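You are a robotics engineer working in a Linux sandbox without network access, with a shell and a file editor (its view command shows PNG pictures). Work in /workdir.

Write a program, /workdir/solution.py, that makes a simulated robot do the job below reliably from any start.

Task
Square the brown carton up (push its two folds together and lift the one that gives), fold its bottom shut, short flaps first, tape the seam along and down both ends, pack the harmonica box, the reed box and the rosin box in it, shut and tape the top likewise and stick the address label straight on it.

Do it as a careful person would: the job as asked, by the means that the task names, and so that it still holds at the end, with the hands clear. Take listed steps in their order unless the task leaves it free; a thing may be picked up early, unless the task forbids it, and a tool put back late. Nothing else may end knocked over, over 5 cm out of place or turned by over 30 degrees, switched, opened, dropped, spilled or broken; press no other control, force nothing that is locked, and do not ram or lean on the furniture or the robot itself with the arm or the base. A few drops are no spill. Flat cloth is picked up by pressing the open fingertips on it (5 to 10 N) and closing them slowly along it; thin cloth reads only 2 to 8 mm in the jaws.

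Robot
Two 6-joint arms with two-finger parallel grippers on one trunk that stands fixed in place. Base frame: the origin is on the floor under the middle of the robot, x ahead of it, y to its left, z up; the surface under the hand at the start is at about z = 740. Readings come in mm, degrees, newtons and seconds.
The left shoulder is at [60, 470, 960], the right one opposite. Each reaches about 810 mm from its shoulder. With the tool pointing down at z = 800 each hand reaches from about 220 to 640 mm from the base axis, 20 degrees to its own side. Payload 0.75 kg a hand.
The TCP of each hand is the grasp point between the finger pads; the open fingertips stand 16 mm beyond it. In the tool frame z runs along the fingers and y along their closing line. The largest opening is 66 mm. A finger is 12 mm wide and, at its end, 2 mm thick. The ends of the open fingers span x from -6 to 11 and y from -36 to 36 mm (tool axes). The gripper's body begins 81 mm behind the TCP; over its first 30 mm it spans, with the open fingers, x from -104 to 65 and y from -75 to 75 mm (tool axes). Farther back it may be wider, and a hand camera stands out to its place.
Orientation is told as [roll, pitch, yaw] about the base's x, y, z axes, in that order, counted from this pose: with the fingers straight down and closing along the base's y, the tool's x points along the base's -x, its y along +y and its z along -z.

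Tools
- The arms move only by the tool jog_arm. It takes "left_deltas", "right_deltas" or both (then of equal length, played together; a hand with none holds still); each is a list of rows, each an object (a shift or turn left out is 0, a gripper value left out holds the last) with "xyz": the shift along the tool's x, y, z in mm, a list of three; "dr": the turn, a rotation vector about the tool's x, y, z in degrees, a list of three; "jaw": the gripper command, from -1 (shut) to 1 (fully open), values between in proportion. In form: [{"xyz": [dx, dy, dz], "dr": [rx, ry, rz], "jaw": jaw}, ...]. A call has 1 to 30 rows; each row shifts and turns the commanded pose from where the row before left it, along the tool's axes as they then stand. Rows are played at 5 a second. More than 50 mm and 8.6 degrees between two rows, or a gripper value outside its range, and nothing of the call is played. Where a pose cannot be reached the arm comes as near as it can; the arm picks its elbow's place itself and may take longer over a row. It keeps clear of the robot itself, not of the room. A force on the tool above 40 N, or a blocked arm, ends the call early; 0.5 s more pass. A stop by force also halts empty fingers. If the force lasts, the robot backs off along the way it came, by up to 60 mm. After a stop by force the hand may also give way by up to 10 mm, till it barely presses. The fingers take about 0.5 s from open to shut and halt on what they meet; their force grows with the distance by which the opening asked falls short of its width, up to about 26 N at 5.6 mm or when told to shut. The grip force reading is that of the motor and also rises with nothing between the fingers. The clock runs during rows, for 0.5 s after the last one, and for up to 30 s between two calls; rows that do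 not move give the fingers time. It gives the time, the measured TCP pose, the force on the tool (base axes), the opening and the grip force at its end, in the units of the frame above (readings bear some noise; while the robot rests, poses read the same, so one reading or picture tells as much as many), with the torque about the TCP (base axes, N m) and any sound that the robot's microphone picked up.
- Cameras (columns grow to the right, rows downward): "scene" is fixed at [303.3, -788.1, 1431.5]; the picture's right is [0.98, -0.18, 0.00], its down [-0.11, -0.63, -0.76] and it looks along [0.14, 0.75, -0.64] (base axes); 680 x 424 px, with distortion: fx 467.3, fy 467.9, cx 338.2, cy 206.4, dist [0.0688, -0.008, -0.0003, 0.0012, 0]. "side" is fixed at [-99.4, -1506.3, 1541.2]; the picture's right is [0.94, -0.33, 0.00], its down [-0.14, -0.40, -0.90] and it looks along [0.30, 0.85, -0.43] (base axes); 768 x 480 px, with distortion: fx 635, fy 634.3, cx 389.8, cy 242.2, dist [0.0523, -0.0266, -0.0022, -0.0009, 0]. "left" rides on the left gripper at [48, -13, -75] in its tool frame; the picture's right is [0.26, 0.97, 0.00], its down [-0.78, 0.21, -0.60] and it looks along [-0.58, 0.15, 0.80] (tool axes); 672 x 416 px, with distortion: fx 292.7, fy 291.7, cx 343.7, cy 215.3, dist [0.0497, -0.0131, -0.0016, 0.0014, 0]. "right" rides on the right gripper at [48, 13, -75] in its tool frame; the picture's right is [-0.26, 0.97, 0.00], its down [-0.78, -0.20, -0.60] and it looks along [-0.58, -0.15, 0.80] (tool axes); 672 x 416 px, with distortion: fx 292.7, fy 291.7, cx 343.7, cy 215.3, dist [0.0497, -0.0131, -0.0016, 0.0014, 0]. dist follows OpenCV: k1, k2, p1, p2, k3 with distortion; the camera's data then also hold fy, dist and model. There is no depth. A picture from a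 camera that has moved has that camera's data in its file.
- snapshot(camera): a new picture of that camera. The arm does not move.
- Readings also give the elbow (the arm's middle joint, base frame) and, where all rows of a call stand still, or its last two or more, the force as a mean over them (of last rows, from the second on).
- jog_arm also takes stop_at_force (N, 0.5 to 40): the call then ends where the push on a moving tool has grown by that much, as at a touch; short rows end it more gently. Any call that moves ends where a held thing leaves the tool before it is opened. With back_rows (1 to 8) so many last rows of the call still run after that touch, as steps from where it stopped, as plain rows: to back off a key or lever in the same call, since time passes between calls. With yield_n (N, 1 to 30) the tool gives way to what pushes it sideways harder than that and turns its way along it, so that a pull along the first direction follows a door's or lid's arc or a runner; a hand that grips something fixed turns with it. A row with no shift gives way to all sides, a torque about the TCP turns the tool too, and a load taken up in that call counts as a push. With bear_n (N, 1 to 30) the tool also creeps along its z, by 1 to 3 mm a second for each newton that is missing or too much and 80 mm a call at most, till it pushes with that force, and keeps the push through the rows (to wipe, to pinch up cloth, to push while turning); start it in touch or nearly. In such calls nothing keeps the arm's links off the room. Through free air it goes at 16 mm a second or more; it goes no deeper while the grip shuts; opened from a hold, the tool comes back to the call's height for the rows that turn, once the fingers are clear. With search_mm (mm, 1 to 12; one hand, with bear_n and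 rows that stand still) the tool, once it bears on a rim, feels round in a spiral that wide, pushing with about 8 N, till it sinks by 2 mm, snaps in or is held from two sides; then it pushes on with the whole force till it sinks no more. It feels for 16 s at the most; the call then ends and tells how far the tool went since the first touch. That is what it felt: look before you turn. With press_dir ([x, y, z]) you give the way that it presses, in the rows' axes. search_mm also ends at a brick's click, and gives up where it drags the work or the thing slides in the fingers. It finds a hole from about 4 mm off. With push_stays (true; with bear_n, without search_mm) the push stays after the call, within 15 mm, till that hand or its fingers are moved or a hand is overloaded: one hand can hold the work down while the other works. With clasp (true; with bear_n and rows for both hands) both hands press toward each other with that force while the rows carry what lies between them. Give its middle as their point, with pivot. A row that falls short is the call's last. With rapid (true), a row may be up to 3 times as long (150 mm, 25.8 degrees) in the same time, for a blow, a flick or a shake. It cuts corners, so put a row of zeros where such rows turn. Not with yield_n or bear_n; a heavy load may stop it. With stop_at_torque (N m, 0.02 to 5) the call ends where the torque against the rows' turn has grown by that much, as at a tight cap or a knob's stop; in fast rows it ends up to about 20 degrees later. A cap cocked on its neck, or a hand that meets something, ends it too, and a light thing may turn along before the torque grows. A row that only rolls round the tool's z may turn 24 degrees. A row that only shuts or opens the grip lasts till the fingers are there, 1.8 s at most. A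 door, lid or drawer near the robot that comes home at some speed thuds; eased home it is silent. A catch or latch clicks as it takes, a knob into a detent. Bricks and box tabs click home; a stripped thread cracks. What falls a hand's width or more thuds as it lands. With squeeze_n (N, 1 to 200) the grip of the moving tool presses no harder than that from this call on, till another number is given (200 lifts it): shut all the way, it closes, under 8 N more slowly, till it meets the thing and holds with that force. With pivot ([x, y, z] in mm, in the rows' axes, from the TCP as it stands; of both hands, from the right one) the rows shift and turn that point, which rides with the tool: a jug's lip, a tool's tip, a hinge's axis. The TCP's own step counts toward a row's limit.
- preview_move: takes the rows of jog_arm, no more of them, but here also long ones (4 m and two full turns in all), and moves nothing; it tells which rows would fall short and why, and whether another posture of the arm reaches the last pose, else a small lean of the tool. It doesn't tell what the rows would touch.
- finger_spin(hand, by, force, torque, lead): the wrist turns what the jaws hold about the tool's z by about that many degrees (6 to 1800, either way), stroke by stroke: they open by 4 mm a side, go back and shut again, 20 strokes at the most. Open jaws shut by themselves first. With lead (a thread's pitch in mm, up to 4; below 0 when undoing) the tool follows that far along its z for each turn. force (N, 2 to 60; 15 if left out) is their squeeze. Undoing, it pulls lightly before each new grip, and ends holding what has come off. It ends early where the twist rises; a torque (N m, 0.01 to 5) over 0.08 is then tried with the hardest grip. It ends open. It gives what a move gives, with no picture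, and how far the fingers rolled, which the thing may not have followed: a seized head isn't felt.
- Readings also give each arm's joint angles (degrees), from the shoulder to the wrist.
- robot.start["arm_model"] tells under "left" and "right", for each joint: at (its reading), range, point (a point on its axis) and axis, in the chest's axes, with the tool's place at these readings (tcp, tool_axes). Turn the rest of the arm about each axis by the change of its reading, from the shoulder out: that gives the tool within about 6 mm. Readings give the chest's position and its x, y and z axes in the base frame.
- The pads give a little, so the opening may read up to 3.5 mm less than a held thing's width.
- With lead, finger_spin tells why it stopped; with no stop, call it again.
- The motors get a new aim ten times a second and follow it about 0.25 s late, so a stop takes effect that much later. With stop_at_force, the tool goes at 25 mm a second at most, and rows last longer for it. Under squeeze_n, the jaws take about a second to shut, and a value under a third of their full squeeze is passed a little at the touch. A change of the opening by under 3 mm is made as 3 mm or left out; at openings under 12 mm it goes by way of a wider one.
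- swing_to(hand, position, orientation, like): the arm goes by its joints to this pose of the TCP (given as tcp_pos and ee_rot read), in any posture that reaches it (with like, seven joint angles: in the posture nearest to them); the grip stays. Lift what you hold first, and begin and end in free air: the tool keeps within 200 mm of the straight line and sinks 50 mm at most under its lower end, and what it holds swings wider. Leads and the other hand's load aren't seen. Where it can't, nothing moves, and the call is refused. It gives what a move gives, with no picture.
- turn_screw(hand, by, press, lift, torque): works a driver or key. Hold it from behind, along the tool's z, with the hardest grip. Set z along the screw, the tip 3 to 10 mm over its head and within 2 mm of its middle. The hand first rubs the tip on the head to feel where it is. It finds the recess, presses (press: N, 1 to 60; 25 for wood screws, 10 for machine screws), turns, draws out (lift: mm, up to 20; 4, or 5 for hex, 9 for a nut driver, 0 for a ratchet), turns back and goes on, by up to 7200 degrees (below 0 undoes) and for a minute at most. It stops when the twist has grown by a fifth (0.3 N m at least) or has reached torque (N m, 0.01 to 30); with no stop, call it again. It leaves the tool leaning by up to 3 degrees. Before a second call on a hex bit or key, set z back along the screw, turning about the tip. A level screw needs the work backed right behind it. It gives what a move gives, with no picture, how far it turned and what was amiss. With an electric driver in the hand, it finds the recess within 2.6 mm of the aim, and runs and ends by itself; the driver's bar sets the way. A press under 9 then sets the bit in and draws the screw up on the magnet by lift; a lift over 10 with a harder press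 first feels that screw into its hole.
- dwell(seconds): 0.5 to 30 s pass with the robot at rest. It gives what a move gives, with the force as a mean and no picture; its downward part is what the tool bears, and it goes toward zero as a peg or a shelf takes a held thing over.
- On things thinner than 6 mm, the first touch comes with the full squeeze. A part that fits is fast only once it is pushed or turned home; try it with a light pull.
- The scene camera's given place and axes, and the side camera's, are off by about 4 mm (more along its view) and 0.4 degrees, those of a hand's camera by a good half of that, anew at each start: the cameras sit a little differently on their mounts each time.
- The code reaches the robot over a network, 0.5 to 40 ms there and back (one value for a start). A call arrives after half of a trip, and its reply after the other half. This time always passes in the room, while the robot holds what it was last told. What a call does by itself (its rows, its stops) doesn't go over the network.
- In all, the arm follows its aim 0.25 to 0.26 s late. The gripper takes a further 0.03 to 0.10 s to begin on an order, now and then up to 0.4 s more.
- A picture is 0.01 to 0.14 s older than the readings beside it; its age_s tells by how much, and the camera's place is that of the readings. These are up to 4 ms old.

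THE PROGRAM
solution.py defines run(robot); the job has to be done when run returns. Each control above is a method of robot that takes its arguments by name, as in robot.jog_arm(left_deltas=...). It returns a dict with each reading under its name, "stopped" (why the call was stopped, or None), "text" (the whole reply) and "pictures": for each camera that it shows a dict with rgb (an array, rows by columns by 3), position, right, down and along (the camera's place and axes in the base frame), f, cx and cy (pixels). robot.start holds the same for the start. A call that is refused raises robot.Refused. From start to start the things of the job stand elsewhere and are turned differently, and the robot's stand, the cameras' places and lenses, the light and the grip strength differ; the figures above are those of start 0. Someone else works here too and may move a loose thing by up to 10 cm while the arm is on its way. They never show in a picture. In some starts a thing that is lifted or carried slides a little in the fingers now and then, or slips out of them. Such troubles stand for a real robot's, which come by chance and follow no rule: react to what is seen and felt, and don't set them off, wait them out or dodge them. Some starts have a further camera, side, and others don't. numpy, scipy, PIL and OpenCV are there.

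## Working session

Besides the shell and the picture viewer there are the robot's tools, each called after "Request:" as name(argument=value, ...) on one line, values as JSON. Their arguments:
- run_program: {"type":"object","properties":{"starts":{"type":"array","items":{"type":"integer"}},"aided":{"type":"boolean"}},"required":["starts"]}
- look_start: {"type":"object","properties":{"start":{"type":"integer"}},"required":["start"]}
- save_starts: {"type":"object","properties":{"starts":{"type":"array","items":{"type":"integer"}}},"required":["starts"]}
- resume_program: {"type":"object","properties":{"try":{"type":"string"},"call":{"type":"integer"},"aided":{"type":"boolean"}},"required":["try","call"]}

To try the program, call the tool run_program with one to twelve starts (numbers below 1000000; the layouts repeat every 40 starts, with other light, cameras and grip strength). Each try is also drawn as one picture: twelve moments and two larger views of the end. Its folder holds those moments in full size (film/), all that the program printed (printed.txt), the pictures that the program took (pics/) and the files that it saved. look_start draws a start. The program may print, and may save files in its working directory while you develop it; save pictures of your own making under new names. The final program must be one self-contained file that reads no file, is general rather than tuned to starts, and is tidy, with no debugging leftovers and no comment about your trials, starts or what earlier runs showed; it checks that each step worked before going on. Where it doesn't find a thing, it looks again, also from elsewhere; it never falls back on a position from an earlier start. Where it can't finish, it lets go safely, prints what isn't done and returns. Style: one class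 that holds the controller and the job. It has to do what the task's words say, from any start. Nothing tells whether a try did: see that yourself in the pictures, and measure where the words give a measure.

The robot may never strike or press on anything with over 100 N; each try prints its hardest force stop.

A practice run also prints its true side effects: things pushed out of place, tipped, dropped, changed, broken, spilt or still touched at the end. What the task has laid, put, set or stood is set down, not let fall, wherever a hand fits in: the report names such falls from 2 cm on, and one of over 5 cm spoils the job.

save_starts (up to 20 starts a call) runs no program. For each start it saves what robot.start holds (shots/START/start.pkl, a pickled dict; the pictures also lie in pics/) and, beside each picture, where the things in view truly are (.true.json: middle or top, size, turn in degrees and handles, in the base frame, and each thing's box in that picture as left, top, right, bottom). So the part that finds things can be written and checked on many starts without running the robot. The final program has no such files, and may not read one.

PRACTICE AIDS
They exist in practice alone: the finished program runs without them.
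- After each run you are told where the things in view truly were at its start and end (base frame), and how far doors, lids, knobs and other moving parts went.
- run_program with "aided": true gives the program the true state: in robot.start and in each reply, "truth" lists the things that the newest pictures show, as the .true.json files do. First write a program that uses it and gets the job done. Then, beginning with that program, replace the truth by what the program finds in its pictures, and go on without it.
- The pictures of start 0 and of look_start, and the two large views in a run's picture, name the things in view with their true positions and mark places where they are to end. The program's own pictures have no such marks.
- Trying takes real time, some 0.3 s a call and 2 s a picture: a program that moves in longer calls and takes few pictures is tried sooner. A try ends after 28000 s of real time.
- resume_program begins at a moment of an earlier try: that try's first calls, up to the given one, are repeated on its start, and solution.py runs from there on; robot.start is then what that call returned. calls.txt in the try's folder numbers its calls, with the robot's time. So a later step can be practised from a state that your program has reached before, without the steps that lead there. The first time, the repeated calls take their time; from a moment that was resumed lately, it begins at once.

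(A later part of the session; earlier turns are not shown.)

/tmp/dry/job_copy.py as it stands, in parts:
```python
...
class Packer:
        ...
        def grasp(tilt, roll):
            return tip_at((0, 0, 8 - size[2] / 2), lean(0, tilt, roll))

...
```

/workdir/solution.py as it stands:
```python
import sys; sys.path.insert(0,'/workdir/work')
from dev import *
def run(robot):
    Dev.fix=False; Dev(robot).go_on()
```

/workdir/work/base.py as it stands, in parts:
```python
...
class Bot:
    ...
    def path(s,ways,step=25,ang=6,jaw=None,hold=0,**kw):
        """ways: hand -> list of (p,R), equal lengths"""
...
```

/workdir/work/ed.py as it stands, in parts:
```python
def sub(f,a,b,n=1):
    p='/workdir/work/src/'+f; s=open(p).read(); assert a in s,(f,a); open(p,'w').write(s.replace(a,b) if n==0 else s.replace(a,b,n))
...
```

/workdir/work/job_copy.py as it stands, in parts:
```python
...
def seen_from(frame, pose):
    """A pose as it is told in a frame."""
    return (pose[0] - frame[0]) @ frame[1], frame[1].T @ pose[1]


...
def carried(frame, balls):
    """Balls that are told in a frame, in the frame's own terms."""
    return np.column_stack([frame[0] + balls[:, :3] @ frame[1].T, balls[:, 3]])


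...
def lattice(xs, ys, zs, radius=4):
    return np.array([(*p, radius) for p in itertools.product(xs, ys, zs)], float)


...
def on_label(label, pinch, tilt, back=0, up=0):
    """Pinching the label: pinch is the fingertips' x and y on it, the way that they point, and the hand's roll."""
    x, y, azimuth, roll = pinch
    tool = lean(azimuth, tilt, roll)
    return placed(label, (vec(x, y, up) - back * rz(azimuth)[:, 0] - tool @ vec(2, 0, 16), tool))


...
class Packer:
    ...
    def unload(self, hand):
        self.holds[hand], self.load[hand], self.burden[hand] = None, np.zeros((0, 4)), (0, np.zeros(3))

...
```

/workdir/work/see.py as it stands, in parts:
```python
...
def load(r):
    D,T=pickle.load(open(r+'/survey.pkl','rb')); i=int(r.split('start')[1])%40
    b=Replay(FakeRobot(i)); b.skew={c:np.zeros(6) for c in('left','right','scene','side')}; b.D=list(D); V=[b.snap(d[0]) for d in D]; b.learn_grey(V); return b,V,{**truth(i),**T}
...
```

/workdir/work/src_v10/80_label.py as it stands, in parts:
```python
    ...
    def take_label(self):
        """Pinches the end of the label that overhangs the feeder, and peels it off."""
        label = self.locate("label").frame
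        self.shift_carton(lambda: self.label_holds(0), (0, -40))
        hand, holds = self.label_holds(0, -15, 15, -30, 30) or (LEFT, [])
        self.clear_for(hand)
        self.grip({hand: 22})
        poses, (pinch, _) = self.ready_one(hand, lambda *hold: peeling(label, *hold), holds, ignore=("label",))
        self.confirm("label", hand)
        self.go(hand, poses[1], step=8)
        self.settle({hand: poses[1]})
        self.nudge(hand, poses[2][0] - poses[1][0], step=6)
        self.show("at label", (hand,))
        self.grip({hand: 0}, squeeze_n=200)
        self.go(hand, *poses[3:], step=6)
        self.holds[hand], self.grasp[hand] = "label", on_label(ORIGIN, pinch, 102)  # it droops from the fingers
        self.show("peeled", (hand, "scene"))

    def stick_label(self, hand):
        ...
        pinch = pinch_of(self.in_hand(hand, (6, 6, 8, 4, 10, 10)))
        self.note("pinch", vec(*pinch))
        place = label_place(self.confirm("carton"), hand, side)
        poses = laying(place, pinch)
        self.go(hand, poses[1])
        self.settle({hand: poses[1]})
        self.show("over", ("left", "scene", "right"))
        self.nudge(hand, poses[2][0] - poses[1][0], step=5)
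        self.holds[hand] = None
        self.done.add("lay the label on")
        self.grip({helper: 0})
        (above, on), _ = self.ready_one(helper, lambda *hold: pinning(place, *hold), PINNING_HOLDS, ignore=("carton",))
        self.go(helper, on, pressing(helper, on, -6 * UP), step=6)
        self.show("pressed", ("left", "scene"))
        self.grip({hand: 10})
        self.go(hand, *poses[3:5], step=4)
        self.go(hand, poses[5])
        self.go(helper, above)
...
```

```bash
cd /workdir; sed -n '/def locate(/,$p' work/src/35_survey.py; sed -n '/def set_down(/,/def carry/p' work/src/58_pack.py | head -30; grep -c "NOT FOUND" runs/0{74,78,80}_*/log.txt | grep -v ":0"
```

```text
    def locate(self, name, *guesses, hands=HANDS):
        """Looks at a thing, if need be from several sides. It is expected as one of guesses, or else as it last was."""
        guesses = guesses or [self.things[name]]
        self.register(name, guesses[0])
        frame, views = guesses[0].frame, []
        middle = frame[0] + frame[1] @ np.mean([solid.mean(axis=0) for solid in guesses[0].shape(*guesses[0].extras)], axis=0)
        for aside in (0, 35, -35):
            views += self.looks(middle, hands, aside)
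            found = self.identify(guesses, views)
            if found:
                self.register(name, found)
                return found
        raise RuntimeError(f"the {name} isn't found")

    def glance(self, name, *hands):
        """Looks at a thing from where the hands are, and gives its place."""
        found = self.identify([self.things[name]], [self.snap(hand) for hand in hands] + self.fixed_views())
        if found:
            self.register(name, found)
        return self.things[name].frame

    def confirm(self, name, *hands):
        """Checks that a thing has stayed in its place, and gives this. Raises if it hasn't."""
        before = self.things[name].frame
        if any(apart(self.glance(name, *hands), before) > (12, 8)):
            raise RuntimeError(f"the {name} has moved")
        return self.things[name].frame

    def in_hand(self, hand, spread):
        """Looks how what a hand holds lies in it, and gives the hand's pose in its frame."""
        known = self.things[self.holds[hand]]
        held = thing(known.shape, known.colour, placed(self.pose(hand), seen_from(self.grasp[hand], ORIGIN)), (), spread)
        self.fit([held], [self.snap(camera) for camera in self.skew])
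        if held.agreement < 0.3:
            raise RuntimeError(f"the {self.holds[hand]} isn't seen in the {hand} hand")
        return seen_from(held.frame, self.pose(hand))

    def hope_for(self, shape=None, frame=None, extras=None):
        """Notes a way in which the step in hand may leave the carton."""
        now = self.things["carton"]
        self.hoped.append(thing(shape or now.shape, "brown", frame or now.frame, now.extras if extras is None else extras))

    def review(self):
        """Looks at what has become of the carton."""
        hoped, self.hoped = self.hoped, []
        self.locate("carton", *hoped, self.things["carton"])

    def survey(self):
        """Looks the table over, finds the things, and learns from their outlines how the arms and cameras are off."""
        self.room["unseen"] = block((500, 0, 780), (900, 1500, 80)) + block((820, -250, 880), (400, 700, 300))
        self.travel(RIGHT, REST)
        views = []
        for jitter in (0, 5):
            for hand in HANDS:
                for q in SURVEY[hand]:
                    self.travel(hand, q + jitter * vec(1, -1, -1, 1, 1, 1))
                    views.append(self.snap(hand))
                self.travel(hand, REST)
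            views += self.fixed_views()
            if self.find_all(views):
                break
        else:
            raise RuntimeError("not all things were found")
        del self.room["unseen"]
        self.home = self.things["gun"].frame
        self.map_table(views)

    def find_all(self, views):
        self.learn_grey(views)
        flat = thing(flat_shape, "brown", level(0, 0, TABLE, 0))
        self.search(flat, views, turns=range(0, 180, 4))
        flats = [thing(flat_shape, "brown", (flat.frame[0], flat.frame[1] @ rz(about))) for about in (0, 180)]
        for each in flats:
            self.fit([each], views, (25, 18, 12, 8, 5, 4), calibrate=True)
        found = {"carton": max(flats, key=lambda each: each.agreement)}
        self.fit([found["carton"]], views, (12, 8, 5), calibrate=True)
        for name, size in ITEMS.items():
            found[name] = self.find(small_box(name, ORIGIN, size[2]), views, twins=(0, 90))
        found["gun"] = self.find(thing(gun_shape, "blue", level(0, 0, TABLE + 29, 0)), views)
        found["label"] = label = self.find(thing(label_shape, "white", level(0, 0, TABLE + 75, 0)), views)
        label.frame = level(*label.frame[0], wrap(yaw_of(label.frame), 180))
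        self.fit(list(found.values()), views, (5, 4, 3), calibrate=True)
        for name, each in found.items():
            self.register(name, each)
        return min(each.agreement for each in found.values()) > 0.45

    def map_table(self, views):
        """Finds the bare table and its near edge, and takes whatever else stands at its far side as an obstacle."""
        colours = np.array([self.from_above(view, view.balanced, TABLE) for view in views])
        sight = np.array([self.from_above(view, view.hidden, TABLE, 1) == 0 for view in views])
        shade = colours.mean(axis=3)
        grey = sight & (np.ptp(colours, axis=3) < 0.07 * shade) & (np.abs(shade - 1) < 0.35)
        bare = cv2.medianBlur((grey.sum(axis=0) > 0.3 * sight.sum(axis=0)).astype(np.uint8), 5)
        blue = np.ma.median(np.ma.array(colours[..., 2], mask=~sight), axis=0)  # the table is bluer than the floor
        xs, ys = GRID[1:-1, 0, 0], GRID[0, 1:-1, 1]
        rise = np.ma.median(blue[2:] - blue[:-2], axis=1)
        self.edge = xs[np.argmax(rise * (xs > 180) * (xs < 400))]
        fall = np.ma.median((blue[:, :-2] - blue[:, 2:])[1:-1][np.abs(xs - self.edge - 150) < 140], axis=0)
        self.end = ys[np.argmax(fall * (ys > 330))]
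        known = [box for name in self.things for box in self.room[name]]
        other = [(x, y) for x, y in GRID[1::3, 1::3][cv2.dilate(bare, np.ones((5, 5)))[1::3, 1::3] == 0]
                 if x > self.edge + 400 and room_between(vec((x, y, TABLE, 0)), known) > 45]
        self.room["clutter"] = [box for middle in range(-700, 461, 60)
                                for box in block((190 + min([x for x, y in other if abs(y - middle) <= 30] + [900]), middle, 880), (400, 60, 280))]
    def set_down(self, hand, route, opening):
        """Takes what a hand holds along route, a list of its poses, lets go of it and comes back the same way."""
        name = self.holds[hand]
        poses = [placed(pose, self.grasp[hand]) for pose in route]
        self.check_hold(hand)
        self.settle({hand: poses[0]})
        poses = [shifted(pose, self.goal(hand)[0] - poses[0][0]) for pose in poses]
        self.go(hand, *poses[1:-1], shifted(poses[-1], 10 * UP), step=12)
        self.go(hand, poses[-1], step=4)
        self.check_hold(hand)
        self.show("down")
        self.unload(hand)
        self.go(hand, poses[-1], hold=1)
        self.grip({hand: opening}, squeeze_n=200)
        self.register(name, moved(self.things[name], level(*route[-1][0], yaw_of(route[-1]))))
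        self.handled = None
        self.go(hand, *poses[-2::-1], step=12)
        self.grip({hand: OPENING})

    def unload(self, hand):
        self.holds[hand], self.load[hand], self.burden[hand] = None, np.zeros((0, 4)), (0, np.zeros(3))

    def pack(self, name):
        """Sets a box into the carton: the two long ones side by side in its middle, the small one on them."""
        top = self.things["carton"].frame
        side = {"reed box": 1, "harmonica box": -1, "rosin box": 0}[name]
        floor = -95 if side else max(self.things[other].extras[2] for other in ITEMS if other != name) - 96
        _, width, height = self.things[name].extras
        rest = floor + width / 2 * sin(15 * abs(side)) + height / 2 * cos(15 * side)
        steps = [(0, 135, 0), (0, 20, 0), (0, rest + 35, 0), (28, rest + 27, 15), (28, rest, 15)]
runs/074_start10/log.txt:39
runs/074_start12/log.txt:38
runs/074_start15/log.txt:1
runs/074_start16/log.txt:1
runs/074_start17/log.txt:37
runs/074_start3/log.txt:3
runs/074_start9/log.txt:1
runs/078_start27/log.txt:2
runs/078_start28/log.txt:2
runs/078_start30/log.txt:36
runs/078_start32/log.txt:2
runs/078_start33/log.txt:2
runs/080_start100/log.txt:2
runs/080_start114/log.txt:1
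runs/080_start116/log.txt:43
runs/080_start84/log.txt:1
runs/080_start97/log.txt:2
```

```bash
cd /workdir/work; python3 - <<'E'
from ed import *
sub('80_label.py','''        self.holds[hand], self.grasp[hand] = "label", on_label(ORIGIN, pinch, 102)  # it droops from the fingers
''','''        self.holds[hand], self.grasp[hand] = "label", on_label(ORIGIN, pinch, 102)  # it droops from the fingers
        self.load[hand] = carried(seen_from(self.grasp[hand], ORIGIN), lattice((-20, 15, 50), (-27, 27), (0,), 14))
''')
sub('80_label.py','''        self.holds[hand] = None
        self.done.add''','''        self.unload(hand)
        self.done.add''')
E
for s in 100 97 93 114 101 94; do echo "--- $s"; grep -n "TROUBLE\|NOT FOUND\|NO RIP\|BAD\|astray" ../runs/080_start$s/log.txt | cut -c1-150; done; grep -h "LABEL\|packed" ../runs/080_*/log.txt | cut -c1-120 | head -50
```

```text
--- 100
189:    case37/3 reed box  (575,-108,114)  err [11.1  4.9 -0.3]  a0.61 tilt 90 BAD
191:    case38/2 reed box NOT FOUND
202:   TROUBLE the reed box doesn't come within reach
236:   TROUBLE a move was stopped: stopped in row 5 (left hand): the held thing left the tool; the commanded pose is now the measured one
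248:    case53/3 harmonica box NOT FOUND
251:   TROUBLE the harmonica box isn't in the left hand
--- 97
180:    case35/3 reed box NOT FOUND
190:    case37/3 harmonica box NOT FOUND
193:   TROUBLE the harmonica box isn't in the left hand
--- 93
32:   TROUBLE a move was stopped: stopped in row 8 (left hand): the held thing left the tool; the commanded pose is now the measured one
138:    case28/2 carton upturn (378,-147,-47) [40.4 88.9 39.7 87.5] err [ 1.7 -1.9 -1.1] [ 0.  1. 13.  2.] a0.73 tilt 90 BAD
266:    case54/2 carton uprigh (371,-150,-48) [39.6 90.9 39.2 90.7] err [ 2.8 -0.1  0.3] [ 0. -1. 42. -1.] a0.82 tilt 90 BAD
269:    case55/2 carton uprigh (380,-140,-43) [87.2 90.8 39.2 90.6] err [ 2.5 -0.2  0.8] [ 1. -1. 42. -1.] a0.78 tilt 90 BAD
283:   NO RIP
309:   NO RIP LEFT
--- 114
34:   TROUBLE a move was stopped: stopped in row 6 (left hand): the held thing left the tool; the commanded pose is now the measured one
119:    case25/2 carton upturn (364,-121,-47) [ 0.  -0.  -1.5  0.3  2. ] err [5.6 1.  1.1] [-0.  9.  2.  2. -0.] a0.85 tilt 90 BAD
218:    case46/3 reed box NOT FOUND
361:    case73/3 gun  (336,-647,11)  err [9.9 3.  0.8]  a0.75 tilt 0 BAD
--- 101
38:   TROUBLE a move was stopped: stopped in row 6 (left hand): the held thing left the tool; the commanded pose is now the measured one
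108:    case22/2 carton upturn (375,-124,-47) [ 0.   0.  -1.3 -0.  -0.1] err [-3.9  0.1  0. ] [ 1. 16.  1.  1.  0.] a0.76 tilt 90 BAD
155:   TROUBLE a move was stopped: stopped in row 10 (right hand): the held thing left the tool; the commanded pose is now the measured one
198:   TROUBLE a move was stopped: stopped in row 24 (right hand): the held thing left the tool; the commanded pose is now the measured one
--- 94
47:   TROUBLE a move was stopped: stopped in row 4 (right hand): the force on the tool passed its limit at 40 N (the readings are from after the stop)
   LABEL [-3.  36.8  3. ] -0.1386607790943309
   LABEL [-2.6 35.7  3. ] -0.4370741357229629
   LABEL [-3.4 35.5  3. ] 0.9166660461916475
   LABEL [-3.6 38.6  3. ] -1.2271594920384346
   LABEL [-2.6 37.6  3. ] 0.7564645022584678
   LABEL [-3.7 40.3  3. ] -0.841963804311344
   LABEL [-3.2 33.9  3. ] 1.860797207873603
   LABEL [-1.9 37.9  3. ] -0.23469730249090187
   LABEL [  6.  -39.8   3. ] -0.06694978707149044
   LABEL [  1.1 -36.3   3. ] -0.03648524509034246
   LABEL [-4.3 36.5  3. ] -0.14938251589995824
```

```bash
cd /workdir; sed -n '/def pack(/,$p' work/src/58_pack.py; work/sec 080 100 "pack the\|recover" 190 | cut -c1-190 | head -70
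```

```text
    def pack(self, name):
        """Sets a box into the carton: the two long ones side by side in its middle, the small one on them."""
        top = self.things["carton"].frame
        side = {"reed box": 1, "harmonica box": -1, "rosin box": 0}[name]
        floor = -95 if side else max(self.things[other].extras[2] for other in ITEMS if other != name) - 96
        _, width, height = self.things[name].extras
        rest = floor + width / 2 * sin(15 * abs(side)) + height / 2 * cos(15 * side)
        steps = [(0, 135, 0), (0, 20, 0), (0, rest + 35, 0), (28, rest + 27, 15), (28, rest, 15)]
        self.room["carton"] = blocks(top, *[((s * (LENGTH - 2), 0, -8), (4, 2 * BREADTH, 188)) for s in (1, -1)],
                                     *[((0, s * (BREADTH - 2), -8), (2 * LENGTH, 4, 188)) for s in (1, -1)])
        self.carry(name, [[placed(top, (vec(0, y * side, z), rx(roll * side) @ rz(about))) for y, z, roll in steps] for about in (0, 180)])
        self.register("carton", self.things["carton"])
        self.handled = name
        if not self.is_packed(name):
            raise RuntimeError(f"the {name} isn't in the carton")
        self.handled = None

    def is_packed(self, name):
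        """Looks into the open carton, and tells whether a small box is in it."""
        top = self.things["carton"].frame
        self.clear_for(LEFT)
        view = self.look(LEFT, top[0] - 75 * UP, itertools.product((yaw_of(top), yaw_of(top) + 180), (0, 8), (350, 400)))
        points = carried(top, lattice(range(-110, 111, 5), range(-75, 76, 5), (-65,)))[:, :3]
        shown = sample(likeness(view, ITEM_COLOURS[name]), project(view, self.eye(view), points)[None]) > 0.3
        self.note("inside", name, 25 * shown.sum())
        if 25 * shown.sum() < 700:
            return False
        self.room.pop(name, None)
        self.done.add(f"pack the {name}")
        return True

== s13 #432 t=916 23:59 pack the reed box
 case36/2 reed box (608,-93,114) err [-0.2 -0.5 -0.3] a0.88 tilt 0 
dragged #443 L p[ 349 472 1101] e[1 2 5] F[ 0 1 -2] g66 R p[ 491 -141 774] e[-1 4 1] F[-6 -5 2] g0 | [380, -17, 792] -86 90 bbf=90 btf=1 fbf=90 lbf=90 lw=89 rbf=90 rw=89 ('reed ', [575, -108
 case37/3 reed box (575,-108,114) err [11.1 4.9 -0.3] a0.61 tilt 90 BAD
 case38/2 reed box NOT FOUND
dragged #460 L p[ 348 472 1102] e[1 2 5] F[0 0 1] g66 R p[ 508 -150 773] e[-1 0 2] F[-8 -6 1] g0 | [380, -17, 792] -86 90 bbf=90 fbf=90 lbf=90 lw=89 rbf=90 rw=89 ('reed ', [560, -115, 753], 
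 case39/3 reed box (560,-115,114) err [ 0.4 -1.6 -0.1] a0.93 tilt 180 
 case40/2 reed box (560,-115,114) err [-0. -1. -0.3] a0.89 tilt 180 
dragged #477 L p[ 347 471 1099] e[0 1 2] F[1 1 1] g66 R p[ 512 -113 782] e[ 2 2 12] F[-10 -7 10] g0 | [380, -17, 792] -86 90 bbf=90 fbf=90 lbf=90 lw=89 rbf=90 rw=89 ('reed ', [518, -113, 753
 case41/3 reed box (519,-112,114) err [ 0.5 -1.6 -0.1] a0.93 tilt 180 
 TROUBLE the reed box doesn't come within reach
== s14 #483 t=992 00:00 recover
 case42/4 carton uprigh (294,-23,-86) [ 1.4 -0. -0. -0. ] err [ 0.4 -2.1 0.3] [1. 3. 0. 1.] a0.77 tilt 90 
 inside reed box 0
 case43/3 reed box (519,-112,114) err [ 0. -1.2 -0.2] a0.92 tilt 180 
== s16 #518 t=1041 00:01 pack the reed box
 reed box right [ 0.2 0. -1. ] score 2
 case46/3 reed box (519,-112,114) err [ 1.2 -1.2 0.3] a0.87 tilt 180 
 case47/3 reed box (519,-112,114) err [ 0.9 -2.1 0.4] a0.91 tilt 180 
gripped #534 L p[ 348 471 1097] e[0 1 0] F[ 3 -1 1] g66 R p[ 519 -114 766] e[-4 3 -3] F[-5 -4 2] g50.8 | [388, -19, 792] -85 90 bbf=90 fbf=90 lbf=90 lw=89 rbf=90 rw=89 ('reed ', [519, -112, 
down #541 L p[ 347 471 1096] e[0 1 0] F[2 0 1] g66 R p[325 -27 780] e[-4 0 0] F[1 0 2] g50.8 | [388, -19, 792] -85 90 bbf=90 btf=1 fbf=90 lbf=90 lw=89 rbf=90 rw=89 ('reed ', [327, -25, 768],
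 inside reed box 4750
== s17 #548 t=1094 00:02 pack the harmonica box
 harmonica box left [ 0.2 0. -1. ] score 2
 case48/3 harmonica box (288,314,-180) err [ 1.7 -1.2 0.2] a0.61 tilt 0 
 case49/3 harmonica box (288,314,180) err [ 1.9 -1.1 0.3] a0.63 tilt 0 
gripped #564 L p[289 315 765] e[-2 3 -1] F[-1 1 3] g39.2 R p[ 340 -472 1092] e[ 0 -1 -2] F[3 0 0] g66 | [388, -19, 792] -85 90 bbf=90 btf=1 fbf=90 lbf=90 lw=89 ('harmo', [288, 316, 755], 0, 
 STOP #565 stopped in row 5 (left hand): the held thing left the tool; the commanded pose is now the measured one
 TROUBLE a move was stopped: stopped in row 5 (left hand): the held thing left the tool; the commanded pose is now the measured one
== s18 #565 t=1112 00:02 recover
 case50/4 carton uprigh (302,-27,-85) [ 1.4 -0. -0. 0. ] err [ 0.6 -0.9 -0.1] [ 1. 0. -0. -1.] a0.84 tilt 90 
 inside harmonica box 0
 case51/3 harmonica box (287,317,-180) err [ 1. -1.7 0.1] a0.54 tilt 0 
== s19 #584 t=1141 00:02 pack the harmonica box
 harmonica box left [ 0.2 0. -1. ] score 2
 case52/3 harmonica box (287,317,-180) err [ 1.8 -1.2 0.2] a0.62 tilt 0 
 case53/3 harmonica box NOT FOUND
gripped #600 L p[289 317 765] e[-2 1 -1] F[-1 1 1] g0 R p[ 344 -471 1094] e[4 0 1] F[ 0 0 -1] g66 | [388, -19, 792] -85 90 bbf=90 btf=1 fbf=90 lbf=90 lw=89 ('harmo', [362, 287, 755], 1, 0)
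 TROUBLE the harmonica box isn't in the left hand
== s20 #600 t=1162 00:02 recover
 case54/4 carton uprigh (302,-27,-85) [ 1.4 -0. -0. 0. ] err [ 0.3 -0.8 -0. ] [ 1. 0. -0. -1.] a0.84 tilt 90 
 inside harmonica box 0
 case55/3 harmonica box (362,287,-179) err [ 1.1 -2.1 0.1] a0.58 tilt 0 
== s21 #617 t=1189 00:03 pack the harmonica box
 harmonica box left [ 0.2 0. -1. ] score 2
 case56/3 harmonica box (362,287,-179) err [ 1.9 -1.8 0.3] a0.67 tilt 0 
 case57/3 harmonica box (362,287,-179) err [ 1.5 -1.8 0.4] a0.69 tilt 0 
gripped #633 L p[363 286 764] e[-3 0 -1] F[2 0 6] g39.2 R p[ 344 -470 1095] e[4 1 1] F[ 0 0 -1] g66 | [388, -19, 792] -85 90 bbf=90 btf=1 fbf=90 lbf=90 lw=89 ('harmo', [362, 288, 755], 1, 0)
down #641 L p[279 -29 785] e[ 1 -3 8] F[-1 2 10] g39.2 R p[ 344 -471 1096] e[4 0 2] F[ 0 -1 0] g66 | [389, -19, 792] -85 90 bbf=90 btf=1 fbf=90 lbf=89 lw=89 rbf=89 rw=89 ('harmo', [276, -27,
 inside harmonica box 4725
== s22 #648 t=1241 00:04 pack the rosin box
 rosin box left [-0.2 0. -1. ] score 7
 case58/3 rosin box (458,267,168) err [ 0.3 -1.5 -0.3] a0.72 tilt 0 
 case59/3 rosin box (458,267,168) err [ 0.4 -1.9 -0.3] a0.79 tilt 0 
gripped #665 L p[461 263 769] e[3 0 1] F[-1 1 3] g44 R p[ 339 -472 1094] e[ 0 -1 1] F[2 1 1] g66 | [389, -19, 792] -85 90 bbf=90 fbf=90 lbf=89 lw=89 ('rosin', [457, 266, 754], 168, 0)
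down #672 L p[304 -27 806] e[ 2 -1 6] F[0 2 9] g44 R p[ 339 -472 1095] e[ 0 -1 1] F[1 0 1] g66 | [389, -19, 792] -85 90 bbf=90 btf=1 fbf=90 lbf=89 lw=89 rbf=89 rw=89 ('rosin', [303, -23, 791
 inside rosin box 2900awk: warning: escape sequence `\|' treated as plain `|'
```

```bash
cd /workdir; sed -n '255,272p' runs/080_start93/log.txt | cut -c1-210; echo; sed -n '38,50p' runs/080_start94/log.txt | cut -c1-230; sed -n '/def identify(/,/def locate/p' work/src/35_survey.py;  sed -n '/def carry(/,/def check_grip/p' work/src/58_pack.py
```

```text
    case51/4 carton uprigh (338,-23,-86) [39.6 90.9 39.9 90.7] err [ 0.4 -2.9  0.2] [ 1. -1.  0. -1.] a0.87 tilt 90 
== s22 #644 t=1237 00:04 move the carton for taping its top
   chosen ('left', (1, 62, 0)) score 17
    case52/2 carton uprigh (338,-23,-86) [39.6 90.9 39.9 90.7] err [ 0.8 -2.4  0.1] [ 1. -1.  0. -1.] a0.83 tilt 90 
towed #656 L p[335 -38 892] e[-5 -4  0] F[ 0 -4  1] g2.5 R p[ 184 -182 1107] e[ 1  0 -3] F[-2 -1 -1] g65.5
     carton [436.0, -92.0, 792.0] -49.0 90 bbf=90 btf=39 fbf=90 ftf=39 lbf=89 ltf=90 lw=89 rtf=90 rw=89
   chosen ('left', (-77.77009170983793, 48, 470, 45)) score 30
   chosen ('right', (30.358013258685375, 35, 470, 90)) score 34
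    case53/4 carton uprigh (371,-150,-48) [39.6 90.9 39.2 90.7] err [ 1.3 -1.3 -0.1] [ 0. -1.  1. -1.] a0.90 tilt 90 
== s23 #668 t=1275 00:05 tape the top
   chosen ('left', (35, 0)) ('right', (25, 0)) score 20
    case54/2 carton uprigh (371,-150,-48) [39.6 90.9 39.2 90.7] err [ 2.8 -0.1  0.3] [ 0. -1. 42. -1.] a0.82 tilt 90 BAD
near #677 L p[326 -82 959] e[-1 -1  2] F[-2  6  0] g65.5 R p[ 399 -219  866] e[ 4  9 12] F[2 4 9] g0.0
     carton [439.0, -77.0, 792.0] -43.0 90 btf=87 ftf=39 ltf=90 lw=89 rtf=90 rw=89
    case55/2 carton uprigh (380,-140,-43) [87.2 90.8 39.2 90.6] err [ 2.5 -0.2  0.8] [ 1. -1. 42. -1.] a0.78 tilt 90 BAD
both #682 L p[326 -85 863] e[ 13 -13  41] F[ 1  1 21] g65.5 R p[ 398 -221  863] e[3 7 9] F[2 4 6] g0.0
     carton [439.0, -78.0, 792.0] -43.0 90 bbf=90 btf=90 ftf=90 ltf=90 lw=89 rtf=90 rw=89
    case56/2 carton uprigh (380,-141,-43) [90.3 90.8 90.3 90.6] err [2.4 0.1 0.3] [-0. -1. -0. -1.] a0.89 tilt 90 

    case9/3 rosin box  (348,146,59)  err [-2.3 -1.  -0.2]  a0.95 tilt 0 
gripped #142 L p[343 145 765] e[ 0  2 -1] F[0 1 4] g43.9 R p[ 352 -467 1098] e[0 1 4] F[ 1 -1  0] g66.0
     carton None None None lw=2 rw=2 ('rosin', [346.0, 147.0, 754.0], 59.0, 0)
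down #149 L p[517 280 765] e[-2  1  0] F[0 0 3] g43.9 R p[ 352 -468 1097] e[-1  1  3] F[-1  0  0] g66.0
     carton None None None rw=2 ('rosin', [519.0, 282.0, 754.0], 0.0, 1)
== s6 #153 t=258 23:49 slide the flat carton clear
   chosen ('right', (array([ 0.,  0., 10.]), 0, 0)) score 26
    case10/2 carton (304,-309,-86) [] a0.64 no truth
  STOP #160 stopped in row 4 (right hand): the force on the tool passed its limit at 40 N (the readings are from after the stop); the commanded pose is now the measured one
   TROUBLE a move was stopped: stopped in row 4 (right hand): the force on the tool passed its limit at 40 N (the readings are from after the stop); the commanded pose is now the measured one
== s7 #160 t=272 23:49 recover
   chosen ('left', (-86.86170485381686, 48, 470, -45)) score 32
   chosen ('right', (25.292231479219176, 35, 470, 45)) score 31
    def identify(self, guesses, views):
        """The guess that fits the pictures best, once it is fitted; None if none fits, even after a search. The first
        guess, which is the likeliest, wins a near tie."""
        def merit(entry):
            return entry[1].agreement + 0.04 * (entry[0] is guesses[0])

        def best_of(tries):
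            for _, each in tries:
                self.fit([each], views)
            return max(tries, key=merit)

        for within in (0, 150, 2000):
            tries = [(each, moved(each, each.frame)) for each in guesses]
            for _, each in tries if within else ():
                self.search(each, views, within, sorted(range(-180, 180, 4), key=abs)[:90 if each.colour == "blue" else 45])
            best = best_of(tries)
            rivals = [(each, moved(each, best[1].frame)) for each in guesses if each.shape is best[1].shape is not box_shape]
            if rivals[1:]:
                best = max(best, best_of(rivals), key=merit)
            if best[1].agreement > 0.5:
                return best[1]
        return None

    def locate(self, name, *guesses, hands=HANDS):
    def carry(self, name, routes):
        """Takes a small box and sets it down along the best of routes, lists of its poses."""
        self.handled = name
        for _ in range(3):
            plan = self.plan_carry(name, self.things[name].frame, routes)
            if plan:
                break
            self.draw_near(name, routes)
        else:
            raise RuntimeError(f"the {name} doesn't come within reach")
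        hand, (length, width, _) = plan.hand, self.things[name].extras
        self.note(name, hand, plan.grasp[1][:, 2], "score %.0f" % plan.merit)
        self.clear_for(hand)
        self.grip({hand: OPENING})
        self.travel(hand, plan.first)
        above = shifted(placed(self.confirm(name, hand), plan.grasp), 28 * UP)
        self.go(hand, above)
        tool = placed(self.confirm(name, hand), plan.grasp)
        self.grip({hand: plan.opening})
        self.settle({hand: shifted(tool, 28 * UP)})
        self.nudge(hand, -28 * UP, step=8)
        self.grip({hand: 0}, squeeze_n=10)
        self.show("gripped")
        self.take(hand, name, width, plan.grasp, vec(*[(x * (length - width), 0, 0, width / 2) for x in (-0.5, 0, 0.5)]))
        self.go(hand, shifted(tool, 70 * UP), step=10)
        self.travel(hand, plan.later)
        self.set_down(hand, plan.route, width + 8)

    def check_grip(self, hand, name, width):
```

```bash
cd /workdir; cat work/src/55_clasp.py | head -70; sed -n '/def drag(/,$p' work/src/40_plan.py
```

```text
    # ---- Moving the whole carton

    def tow(self, place):
        """Takes the open carton to place by a long flap. While its walls can shear it is lifted, so that they spring square."""
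        carton = self.things["carton"]
        track = between(carton.frame, level(*place[0][:2], carton.frame[0][2], yaw_of(place)), 4)
        lift = 25 * UP * len(carton.extras[4:])

        def way(side, *hold):
            steps = [(track[0], 45), (track[0], 0), *[(shifted(top, lift), 0) for top in track], (track[-1], 0), (track[-1], 45)]
            return [on_flap(top, side, carton.extras[1 + side], *hold, back) for top, back in steps]

        tilts = (85, 75, 62) if carton.extras[3] > 75 else (50, 40, 25)
        self.grip({LEFT: 36})
        poses, _ = self.ready_one(LEFT, way, itertools.product((-1, 1), tilts, (0, 180)), ignore=("carton",))
        self.confirm("carton")
        self.go(LEFT, poses[1], step=8)
        self.grip({LEFT: 0})
        self.check_grip(LEFT, "flap", 3)
        self.hope_for(frame=track[-1])
        self.go(LEFT, *poses[2:-2], step=8, angle=3, hold=1)
        self.settle({LEFT: poses[-3]}, axes=(1, 1, 0))
        self.show("towed")
        self.go(LEFT, poses[-2], step=8, hold=1)
        self.grip({LEFT: 36})
        self.go(LEFT, poses[-1], step=10)
        self.review()

    def turn_over(self):
        """Lifts the taped carton between the finger pads, rolls it over and sets it down at the packing place."""
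        place = self.packing_place()
        top = self.things["carton"].frame
        goal = level(max(place[0][0] + 15, self.edge + BREADTH + 5), -90, top[0][2], yaw_of(place))
        if self.cramped:
            self.drag_alone("carton", (goal[0], top[1]), [UP])
        if any(apart(self.things["carton"].frame, goal) > (50, 14)):
            self.drag("carton", goal, TURNING_SPOTS, HANDS)
        top = self.things["carton"].frame
        swing = turn_between(top[1], place[1])[2]
        first, last = top[0] - 72 * UP, place[0] + 72 * UP
        aloft = vec(*(first + last)[:2] / 2, TABLE + 240)
        steps = [(first + 15 * UP, 0, 25), (first, 0, 4), (first, 0, 0), (first + 90 * UP, 0, 0),
                 *[(aloft, over, 0) for over in np.linspace(0, 180, 9)], *[(last + up * UP, 180, 0) for up in (100, 15, -2)],
                 (last, 180, 6), (last + 15 * UP, 180, 25)]

        def clasp(hand, box, tilt, off):
            inward = vec(-SIDE[hand], 0, 0)
            pose = touching(-(LENGTH + off) * inward, lean(90 + 90 * SIDE[hand], tilt, 180), inward)
            return pressing(hand, placed(box, pose), (0 if off else 12) * box[1] @ inward)

        def way(hand, sense, skew):
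            return [clasp(hand, (middle, top[1] @ rz(swing * over / 180) @ rx(sense * over + skew)), 90 - 12 * cos(over), off) for middle, over, off in steps]

        self.grip({hand: OPENING for hand in HANDS})
        ways, _ = self.ready(way, {hand: [(0,), (18,), (-18,)] for hand in HANDS}, [(1,), (-1,)], ignore=("carton",))
        self.confirm("carton")
        self.follow(part(ways, 1, 3), step=6)
        self.hope_for(upright_shape, shifted(place, UPRIGHT * UP), (0,) * 4)
        self.show("clasp")
        self.follow(part(ways, 3, -2), step=9, angle=4)
        self.show("carried")
        self.follow(part(ways, -2), step=6)
        self.review()
    def drag(self, name, goal, spots, hands=(RIGHT,), holds=drag_holds(0, 13)):
        """Slides a thing to goal with the shut fingertips of one hand or both pressed on it, and looks where it has got to."""
        known = self.things[name]
        if len(hands) == 1:
            self.clear_for(*hands)
        self.grip({hand: 0 for hand in hands})
        ways, _ = self.ready(lambda hand, *option: self.dragging(hand, known.frame, goal, *option), {hand: holds for hand in hands},
                             [(spot,) for spot in spots], ignore=(name,))
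        self.confirm(name)
        self.follow(part(ways, 1, 2), step=8)
        pressed = {hand: [pressing(hand, pose, -5 * UP) for pose in ways[hand][1:-1]] for hand in hands}
        self.follow(pressed, step=7, hold=1)
        self.settle({hand: (vec(*ways[hand][-2][0][:2], self.goal(hand)[0][2]), None) for hand in hands}, 3, (1, 1, 0))
        self.show("dragged")
        self.follow(part(ways, -2), step=10)
        self.locate(name, moved(known, goal), known, hands=HANDS if name == "carton" else hands)
```

```bash
cd /workdir; sed -n '/def dragging(/,/def drag(/p' work/src/40_plan.py; sed -n '/def slide_flat(/,/^$/p' work/src/*.py; awk '$1>=153 && $1<=162' runs/080_start94/calls.txt | tr '\n' ';'; sed -n '51,62p' runs/080_start94/log.txt | cut -c1-200; grep -h "STOP" runs/0{68,74,78,80}_*/log.txt | grep -v "left the tool" | cut -c1-100; python3 - <<'E'
import pickle,sys
sys.path.insert(0,'/workdir/work')
from dev import *
d=pickle.load(open('/workdir/runs/080_start94/s7.pkl','rb')); l=d['last']; print({k:l[k] for k in l if k.startswith('right_')}); print(d['offset'],d['shift'],d['edge'])
E
```

```text
    def dragging(self, hand, start, goal, spot, tilt, roll):
        """A hand's poses for dragging a thing from start to goal by a spot on it. Two hands take opposite spots."""
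        tool = lean(heading(start[0] - SHOULDER[hand]), tilt, roll)
        poses = [tip_at(frame[0] + frame[1] @ (spot * (SIDE[hand], SIDE[hand], 1)), tool) for frame in between(start, goal, 4)]
        return [shifted(poses[0], 60 * UP), *poses, shifted(poses[-1], 60 * UP)]

    def drag_alone(self, name, goal, spots):
        """Drags a thing to goal by the first of spots that one of the hands can follow. Tells whether one can."""
        start = self.things[name].frame
        for holds, spot, hand in itertools.product((drag_holds(0, 13), drag_holds(20)), spots, HANDS[::-1]):
            if not self.holds[hand] and self.best_score(hand, lambda *hold: self.dragging(hand, start, goal, spot, *hold), holds, ignore=(name,)) > 0:
                self.drag(name, goal, [spot], (hand,), holds)
                return True
        return False

    def drag(self, name, goal, spots, hands=(RIGHT,), holds=drag_holds(0, 13)):
    def slide_flat(self, goal):
        """Slides the flat carton to goal. If it has to be turned, both hands do this on the way where there is most room."""
        start = self.things["carton"].frame
        spots = rim_of(180, 112, (10,))[:, :3]

153 258.3 s jog_arm;154 263.2 s jog_arm;155 264.7 s jog_arm;156 268.3 s jog_arm;157 268.3 s snapshot;158 268.4 s snapshot;159 270.6 s jog_arm;160 271.9 s jog_arm;161 273.3 s jog_arm;162 275.6 s jog_arm;    case11/4 carton flat_s (309,-302,-86) [] err [-1.8 -0.8 -0.3] [] a0.72 tilt 0 
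== s8 #171 t=290 23:49 slide the flat carton clear
   chosen ('right', (array([ 0.,  0., 10.]), 0, 0)) score 25
    case12/2 carton flat_s (309,-302,-86) [] err [-2.2 -1.6 -0.3] [] a0.67 tilt 0 
dragged #182 L p[ 340  467 1093] e[ 0 -1 -2] F[2 0 2] g66.0 R p[ 381 -197  769] e[13 -4  9] F[8 2 7] g0.0
     carton [375.0, -108.0, 742.0] -87.0 0 fbf=0 lw=2 rw=2
   chosen ('left', (-78.16306642987409, 48, 470, -45)) score 32
   chosen ('right', (29.34567609625634, 35, 470, -45)) score 32
    case13/4 carton flat_s (379,-193,-87) [] err [-1.2 -1.1  0.2] [] a0.85 tilt 0 
== s9 #190 t=323 23:50 square the carton
   chosen ('left', (-90,)) score 15
   chosen ('right', ()) score 22
  STOP #264 stopped in row 5 (right hand): the force on the tool passed its limit at 45 N (the readi
  STOP #160 stopped in row 4 (right hand): the force on the tool passed its limit at 40 N (the readi
{'right_tcp_pos': [309.6, -297.2, 769.6], 'right_ee_rot': [0.8, -1.2, 31.9], 'right_force': [5.0, 4.1, 0.6], 'right_moment': [-0.01, 0.04, -0.05], 'right_finger_gap': 0.3, 'right_grasp_force': 0.4, 'right_joint angles': [34.2, 17.6, 0.0, 132.0, 1.6, 29.2, 0.9], 'right_elbow': [182.0, -387.1, 1228.2], 'right_mean force': [-1.31, 0.06, -0.7]}
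{'left': array([ 1.2, -0. ,  0.2, -3.3, -1.4,  1.9]), 'right': array([ 0.2, -0.3,  0.6, -1.5,  2.1, -0.1])} {'left': array([-4.4, -2.1,  0.4]), 'right': array([ 7. ,  1.6, -1. ])} 214.0
```

```bash
cd /workdir; NOISE=2 timeout 570 work/dryall "[36,24,14,29,37,0,21,39,20,34,8,16]"; python3 work/strip.py /workdir/solution.py
```

```text
36(2) 14(2) 37(2) 21(2) 20(2) 8(2) 24(2) 29(2) 0(2) 39(2) 34(2) 16(2) 
    8 tape the bottom -> the gun doesn't reach along the seam
    0 slide the flat carton clear -> there is no room or reach for the next mov
2170 lines, over 130: 38 max 158
```

Request:
run_program(starts=[145,146,149,144,155,156,120,122,159,128,136,150])

```text
start 145: the program ran to its end; ended at 558 s after 277 calls; force stops 1, the hardest at 45 N; side effects: none; picture: runs/081_start145/film.png
truly, at the start (base frame, mm): brown carton middle [376.0, -179.0, 742.0], turned -92.0 degrees; harmonica box middle [299.0, 127.0, 755.0], turned 42.0 degrees; brown carton inside top [332.0, -177.0, 828.0], turned -92.0 degrees; reed box middle [388.0, 274.0, 753.0], turned -95.0 degrees; rosin box middle [302.0, 17.0, 754.0], turned 106.0 degrees; address label middle [453.0, 75.0, 815.0], turned -98.0 degrees; brown carton back wall middle [370.0, -348.0, 752.0], turned to 178.0 degrees (shut 90.0, open 0.0); brown carton left wall middle [378.0, -144.0, 749.0], turned to 2.0 degrees (shut 90.0, open 0.0); brown carton back bottom flap middle [276.0, -345.0, 752.0], turned to 0.0 degrees (shut 90.0, open 0.0); brown carton front bottom flap middle [283.0, -175.0, 742.0], turned to 0.0 degrees (shut 90.0, open 0.0); brown carton left bottom flap middle [288.0, -140.0, 749.0], turned to 0.0 degrees (shut 90.0, open 0.0); label feeder middle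 [479.0, 71.0, 777.0], turned -98.0 degrees; brown carton right wall middle [369.0, -384.0, 745.0], turned to 2.0 degrees (shut 90.0, open 0.0); brown carton right bottom flap middle [279.0, -380.0, 745.0], turned to -0.0 degrees (shut 90.0, open 0.0); brown carton back top flap middle [464.0, -352.0, 752.0], turned to 0.0 degrees (shut 90.0, open 0.0); brown carton front top flap middle [470.0, -182.0, 742.0], turned to 0.0 degrees (shut 90.0, open 0.0)
truly, at the end (base frame, mm): brown carton middle [351.0, -255.0, 742.0], turned -94.0 degrees; harmonica box middle [405.0, 295.0, 755.0], turned 0.0 degrees; reed box middle [283.0, 291.0, 753.0], turned -180.0 degrees; rosin box middle [513.0, 283.0, 754.0], turned -179.0 degrees; address label middle [453.0, 75.0, 815.0], turned -98.0 degrees; brown carton back wall middle [349.0, -291.0, 912.0], turned to 102.2 degrees (shut 90.0, open 0.0); brown carton back top flap middle [442.0, -297.0, 911.0], turned to 0.4 degrees (shut 90.0, open 0.0); brown carton back bottom flap middle [255.0, -285.0, 912.0], turned to 0.0 degrees (shut 90.0, open 0.0); brown carton right wall middle [342.0, -395.0, 826.0], turned to 77.8 degrees (shut 90.0, open 0.0); brown carton right top flap middle [432.0, -401.0, 826.0], turned to -0.0 degrees (shut 90.0, open 0.0); brown carton right bottom flap middle [252.0, -389.0, 826.0], turned to -0.0 degrees (shut 90.0, open 0.0); blue tape gun middle [413.0, -613.0, 769.0], turned 10.0 degrees; brown carton left wall middle [358.0, -152.0, 827.0], turned to 77.8 degrees (shut 90.0, open 0.0); brown carton front top flap middle [444.0, -261.0, 742.0], turned to 0.2 degrees (shut 90.0, open 0.0); brown carton left top flap middle [447.0, -157.0, 827.0], turned to 0.0 degrees (shut 90.0,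 open 0.0); brown carton front bottom flap middle [257.0, -249.0, 742.0], turned to 0.0 degrees (shut 90.0, open 0.0)
truly, parts that move: brown carton back wall turns from 90 (shut) to 0 (open) degrees: 178 at the start, 45 to 178 on the way, 102.2 at the end; brown carton left wall turns from 90 (shut) to 0 (open) degrees: 2 at the start, 2 to 135 on the way, 77.8 at the end; brown carton back bottom flap turns from 90 (shut) to 0 (open) degrees: 0 at the start, 0 to 0 on the way, 0 at the end; brown carton front bottom flap turns from 90 (shut) to 0 (open) degrees: 0 at the start, 0 to 0 on the way, 0 at the end; brown carton left bottom flap turns from 90 (shut) to 0 (open) degrees: 0 at the start, 0 to 0.4 on the way, 0.3 at the end; brown carton right wall turns from 90 (shut) to 0 (open) degrees: 2 at the start, 2 to 135 on the way, 77.8 at the end; brown carton right bottom flap turns from 90 (shut) to 0 (open) degrees: -0 at the start, -0 to -0 on the way, -0 at the end; brown carton back top flap turns from 90 (shut) to 0 (open) degrees: 0 at the start, 0 to 0.5 on the way, 0.4 at the end
Couldn't square the carton: a move was stopped: stopped in row 19 (right hand): the force on the tool passed its limit at 45 N (the readings are from after the stop); the commanded pose is now the measured one.
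Couldn't square the carton: there is no room or reach for the next move.
Couldn't square the carton: there is no room or reach for the next move.
Couldn't square the carton: there is no room or reach for the next move.
Couldn't square the carton: there is no room or reach for the next move.
Giving up, as it didn't manage to square the carton. Not done: square the carton, fold the short bottom flaps, tape the bottom, turn the carton over, pack the reed box, pack the harmonica box, pack the rosin box, fold the short top flaps, tape the top, lay the label on, press the label down.

start 146: the program ran to its end; ended at 273 s after 176 calls; force stops 4, the hardest at 45 N; side effects: none; picture: runs/081_start146/film.png
truly, at the start (base frame, mm): brown carton middle [410.0, -207.0, 742.0], turned -94.0 degrees; harmonica box middle [298.0, 41.0, 755.0], turned -80.0 degrees; brown carton inside top [365.0, -205.0, 828.0], turned -94.0 degrees; reed box middle [372.0, 31.0, 753.0], turned -87.0 degrees; rosin box middle [323.0, 176.0, 754.0], turned -80.0 degrees; address label middle [477.0, 113.0, 815.0], turned -98.0 degrees; brown carton left wall middle [412.0, -172.0, 749.0], turned to 2.0 degrees (shut 90.0, open 0.0); brown carton left bottom flap middle [322.0, -167.0, 749.0], turned to 0.0 degrees (shut 90.0, open 0.0); brown carton front bottom flap middle [316.0, -202.0, 742.0], turned to 0.0 degrees (shut 90.0, open 0.0); brown carton back wall middle [399.0, -377.0, 752.0], turned to 178.0 degrees (shut 90.0, open 0.0); brown carton back bottom flap middle [305.0, -371.0, 752.0], turned to 0.0 degrees (shut 90.0, open 0.0); brown carton left top flap middle [502.0, -178.0, 749.0], turned to 0.0 degrees (shut 90.0, open 0.0); brown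 carton front top flap middle [503.0, -213.0, 742.0], turned to 0.0 degrees (shut 90.0, open 0.0); brown carton right wall middle [397.0, -412.0, 745.0], turned to 2.0 degrees (shut 90.0, open 0.0); brown carton back top flap middle [492.0, -383.0, 752.0], turned to 0.0 degrees (shut 90.0, open 0.0); brown carton right bottom flap middle [307.0, -406.0, 745.0], turned to -0.0 degrees (shut 90.0, open 0.0)
truly, at the end (base frame, mm): brown carton middle [410.0, -207.0, 742.0], turned -94.0 degrees; harmonica box middle [298.0, 41.0, 755.0], turned -80.0 degrees; brown carton inside top [365.0, -205.0, 828.0], turned -94.0 degrees; reed box middle [374.0, 98.0, 753.0], turned -87.0 degrees; rosin box middle [323.0, 176.0, 754.0], turned -80.0 degrees; address label middle [477.0, 113.0, 815.0], turned -98.0 degrees; brown carton right bottom flap middle [307.0, -406.0, 745.0], turned to -0.0 degrees (shut 90.0, open 0.0); brown carton right wall middle [397.0, -412.0, 745.0], turned to 2.0 degrees (shut 90.0, open 0.0); brown carton back wall middle [399.0, -377.0, 752.0], turned to 178.0 degrees (shut 90.0, open 0.0); brown carton back bottom flap middle [305.0, -371.0, 752.0], turned to 0.0 degrees (shut 90.0, open 0.0); brown carton right top flap middle [486.0, -418.0, 745.0], turned to -0.0 degrees (shut 90.0, open 0.0); brown carton back top flap middle [492.0, -383.0, 752.0], turned to 0.0 degrees (shut 90.0, open 0.0); blue tape gun middle [533.0, -573.0, 769.0], turned -7.0 degrees; brown carton front bottom flap middle [316.0, -202.0, 742.0], turned to 0.0 degrees (shut 90.0, open 0.0)
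truly, parts that move: brown carton left wall turns from 90 (shut) to 0 (open) degrees: 2 at the start, 2 to 2 on the way, 2 at the end; brown carton left bottom flap turns from 90 (shut) to 0 (open) degrees: 0 at the start, 0 to 0 on the way, 0 at the end; brown carton front bottom flap turns from 90 (shut) to 0 (open) degrees: 0 at the start, 0 to 0 on the way, 0 at the end; brown carton back wall turns from 90 (shut) to 0 (open) degrees: 178 at the start, 178 to 178 on the way, 178 at the end; brown carton back bottom flap turns from 90 (shut) to 0 (open) degrees: 0 at the start, 0 to 0 on the way, 0 at the end; brown carton left top flap turns from 90 (shut) to 0 (open) degrees: 0 at the start, 0 to 0 on the way, 0 at the end; brown carton front top flap turns from 90 (shut) to 0 (open) degrees: 0 at the start, 0 to 0 on the way, 0 at the end; brown carton right wall turns from 90 (shut) to 0 (open) degrees: 2 at the start, 2 to 2 on the way, 2 at the end
Couldn't put the reed box aside: the reed box has moved.
Couldn't put the reed box aside: a move was stopped: stopped in row 4 (left hand): the force on the tool passed its limit at 45 N (the readings are from after the stop); the commanded pose is now the measured one.
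Couldn't put the reed box aside: a move was stopped: stopped in row 4 (left hand): the force on the tool passed its limit at 45 N (the readings are from after the stop); the commanded pose is now the measured one.
Couldn't put the reed box aside: a move was stopped: stopped in row 4 (left hand): the force on the tool passed its limit at 43 N (the readings are from after the stop); the commanded pose is now the measured one.
Couldn't put the reed box aside: a move was stopped: stopped in row 4 (left hand): the force on the tool passed its limit at 45 N (the readings are from after the stop); the commanded pose is now the measured one.
Giving up, as it didn't manage to put the reed box aside. Not done: square the carton, fold the short bottom flaps, tape the bottom, turn the carton over, pack the reed box, pack the harmonica box, pack the rosin box, fold the short top flaps, tape the top, lay the label on, press the label down.

start 149: the program ran to its end; ended at 1494 s after 733 calls; force stops 0; side effects: none; picture: runs/081_start149/film.png
truly, at the start (base frame, mm): brown carton middle [331.0, -181.0, 742.0], turned -85.0 degrees; harmonica box middle [288.0, 169.0, 755.0], turned 128.0 degrees; brown carton inside top [287.0, -185.0, 828.0], turned -85.0 degrees; reed box middle [343.0, 44.0, 753.0], turned 155.0 degrees; rosin box middle [386.0, 225.0, 754.0], turned 83.0 degrees; address label middle [577.0, 33.0, 815.0], turned -68.0 degrees; brown carton left wall middle [328.0, -146.0, 749.0], turned to 2.0 degrees (shut 90.0, open 0.0); brown carton left top flap middle [417.0, -138.0, 749.0], turned to 0.0 degrees (shut 90.0, open 0.0); brown carton front top flap middle [424.0, -172.0, 742.0], turned to 0.0 degrees (shut 90.0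, open 0.0); brown carton left bottom flap middle [238.0, -155.0, 749.0], turned to 0.0 degrees (shut 90.0, open 0.0); brown carton back wall middle [347.0, -350.0, 752.0], turned to 178.0 degrees (shut 90.0, open 0.0); brown carton front bottom flap middle [238.0, -190.0, 742.0], turned to 0.0 degrees (shut 90.0, open 0.0); brown carton back top flap middle [440.0, -341.0, 752.0], turned to 0.0 degrees (shut 90.0, open 0.0); brown carton back bottom flap middle [254.0, -359.0, 752.0], turned to 0.0 degrees (shut 90.0, open 0.0); brown carton right wall middle [350.0, -385.0, 745.0], turned to 2.0 degrees (shut 90.0, open 0.0); brown carton right top flap middle [440.0, -377.0, 745.0], turned to -0.0 degrees (shut 90.0, open 0.0)
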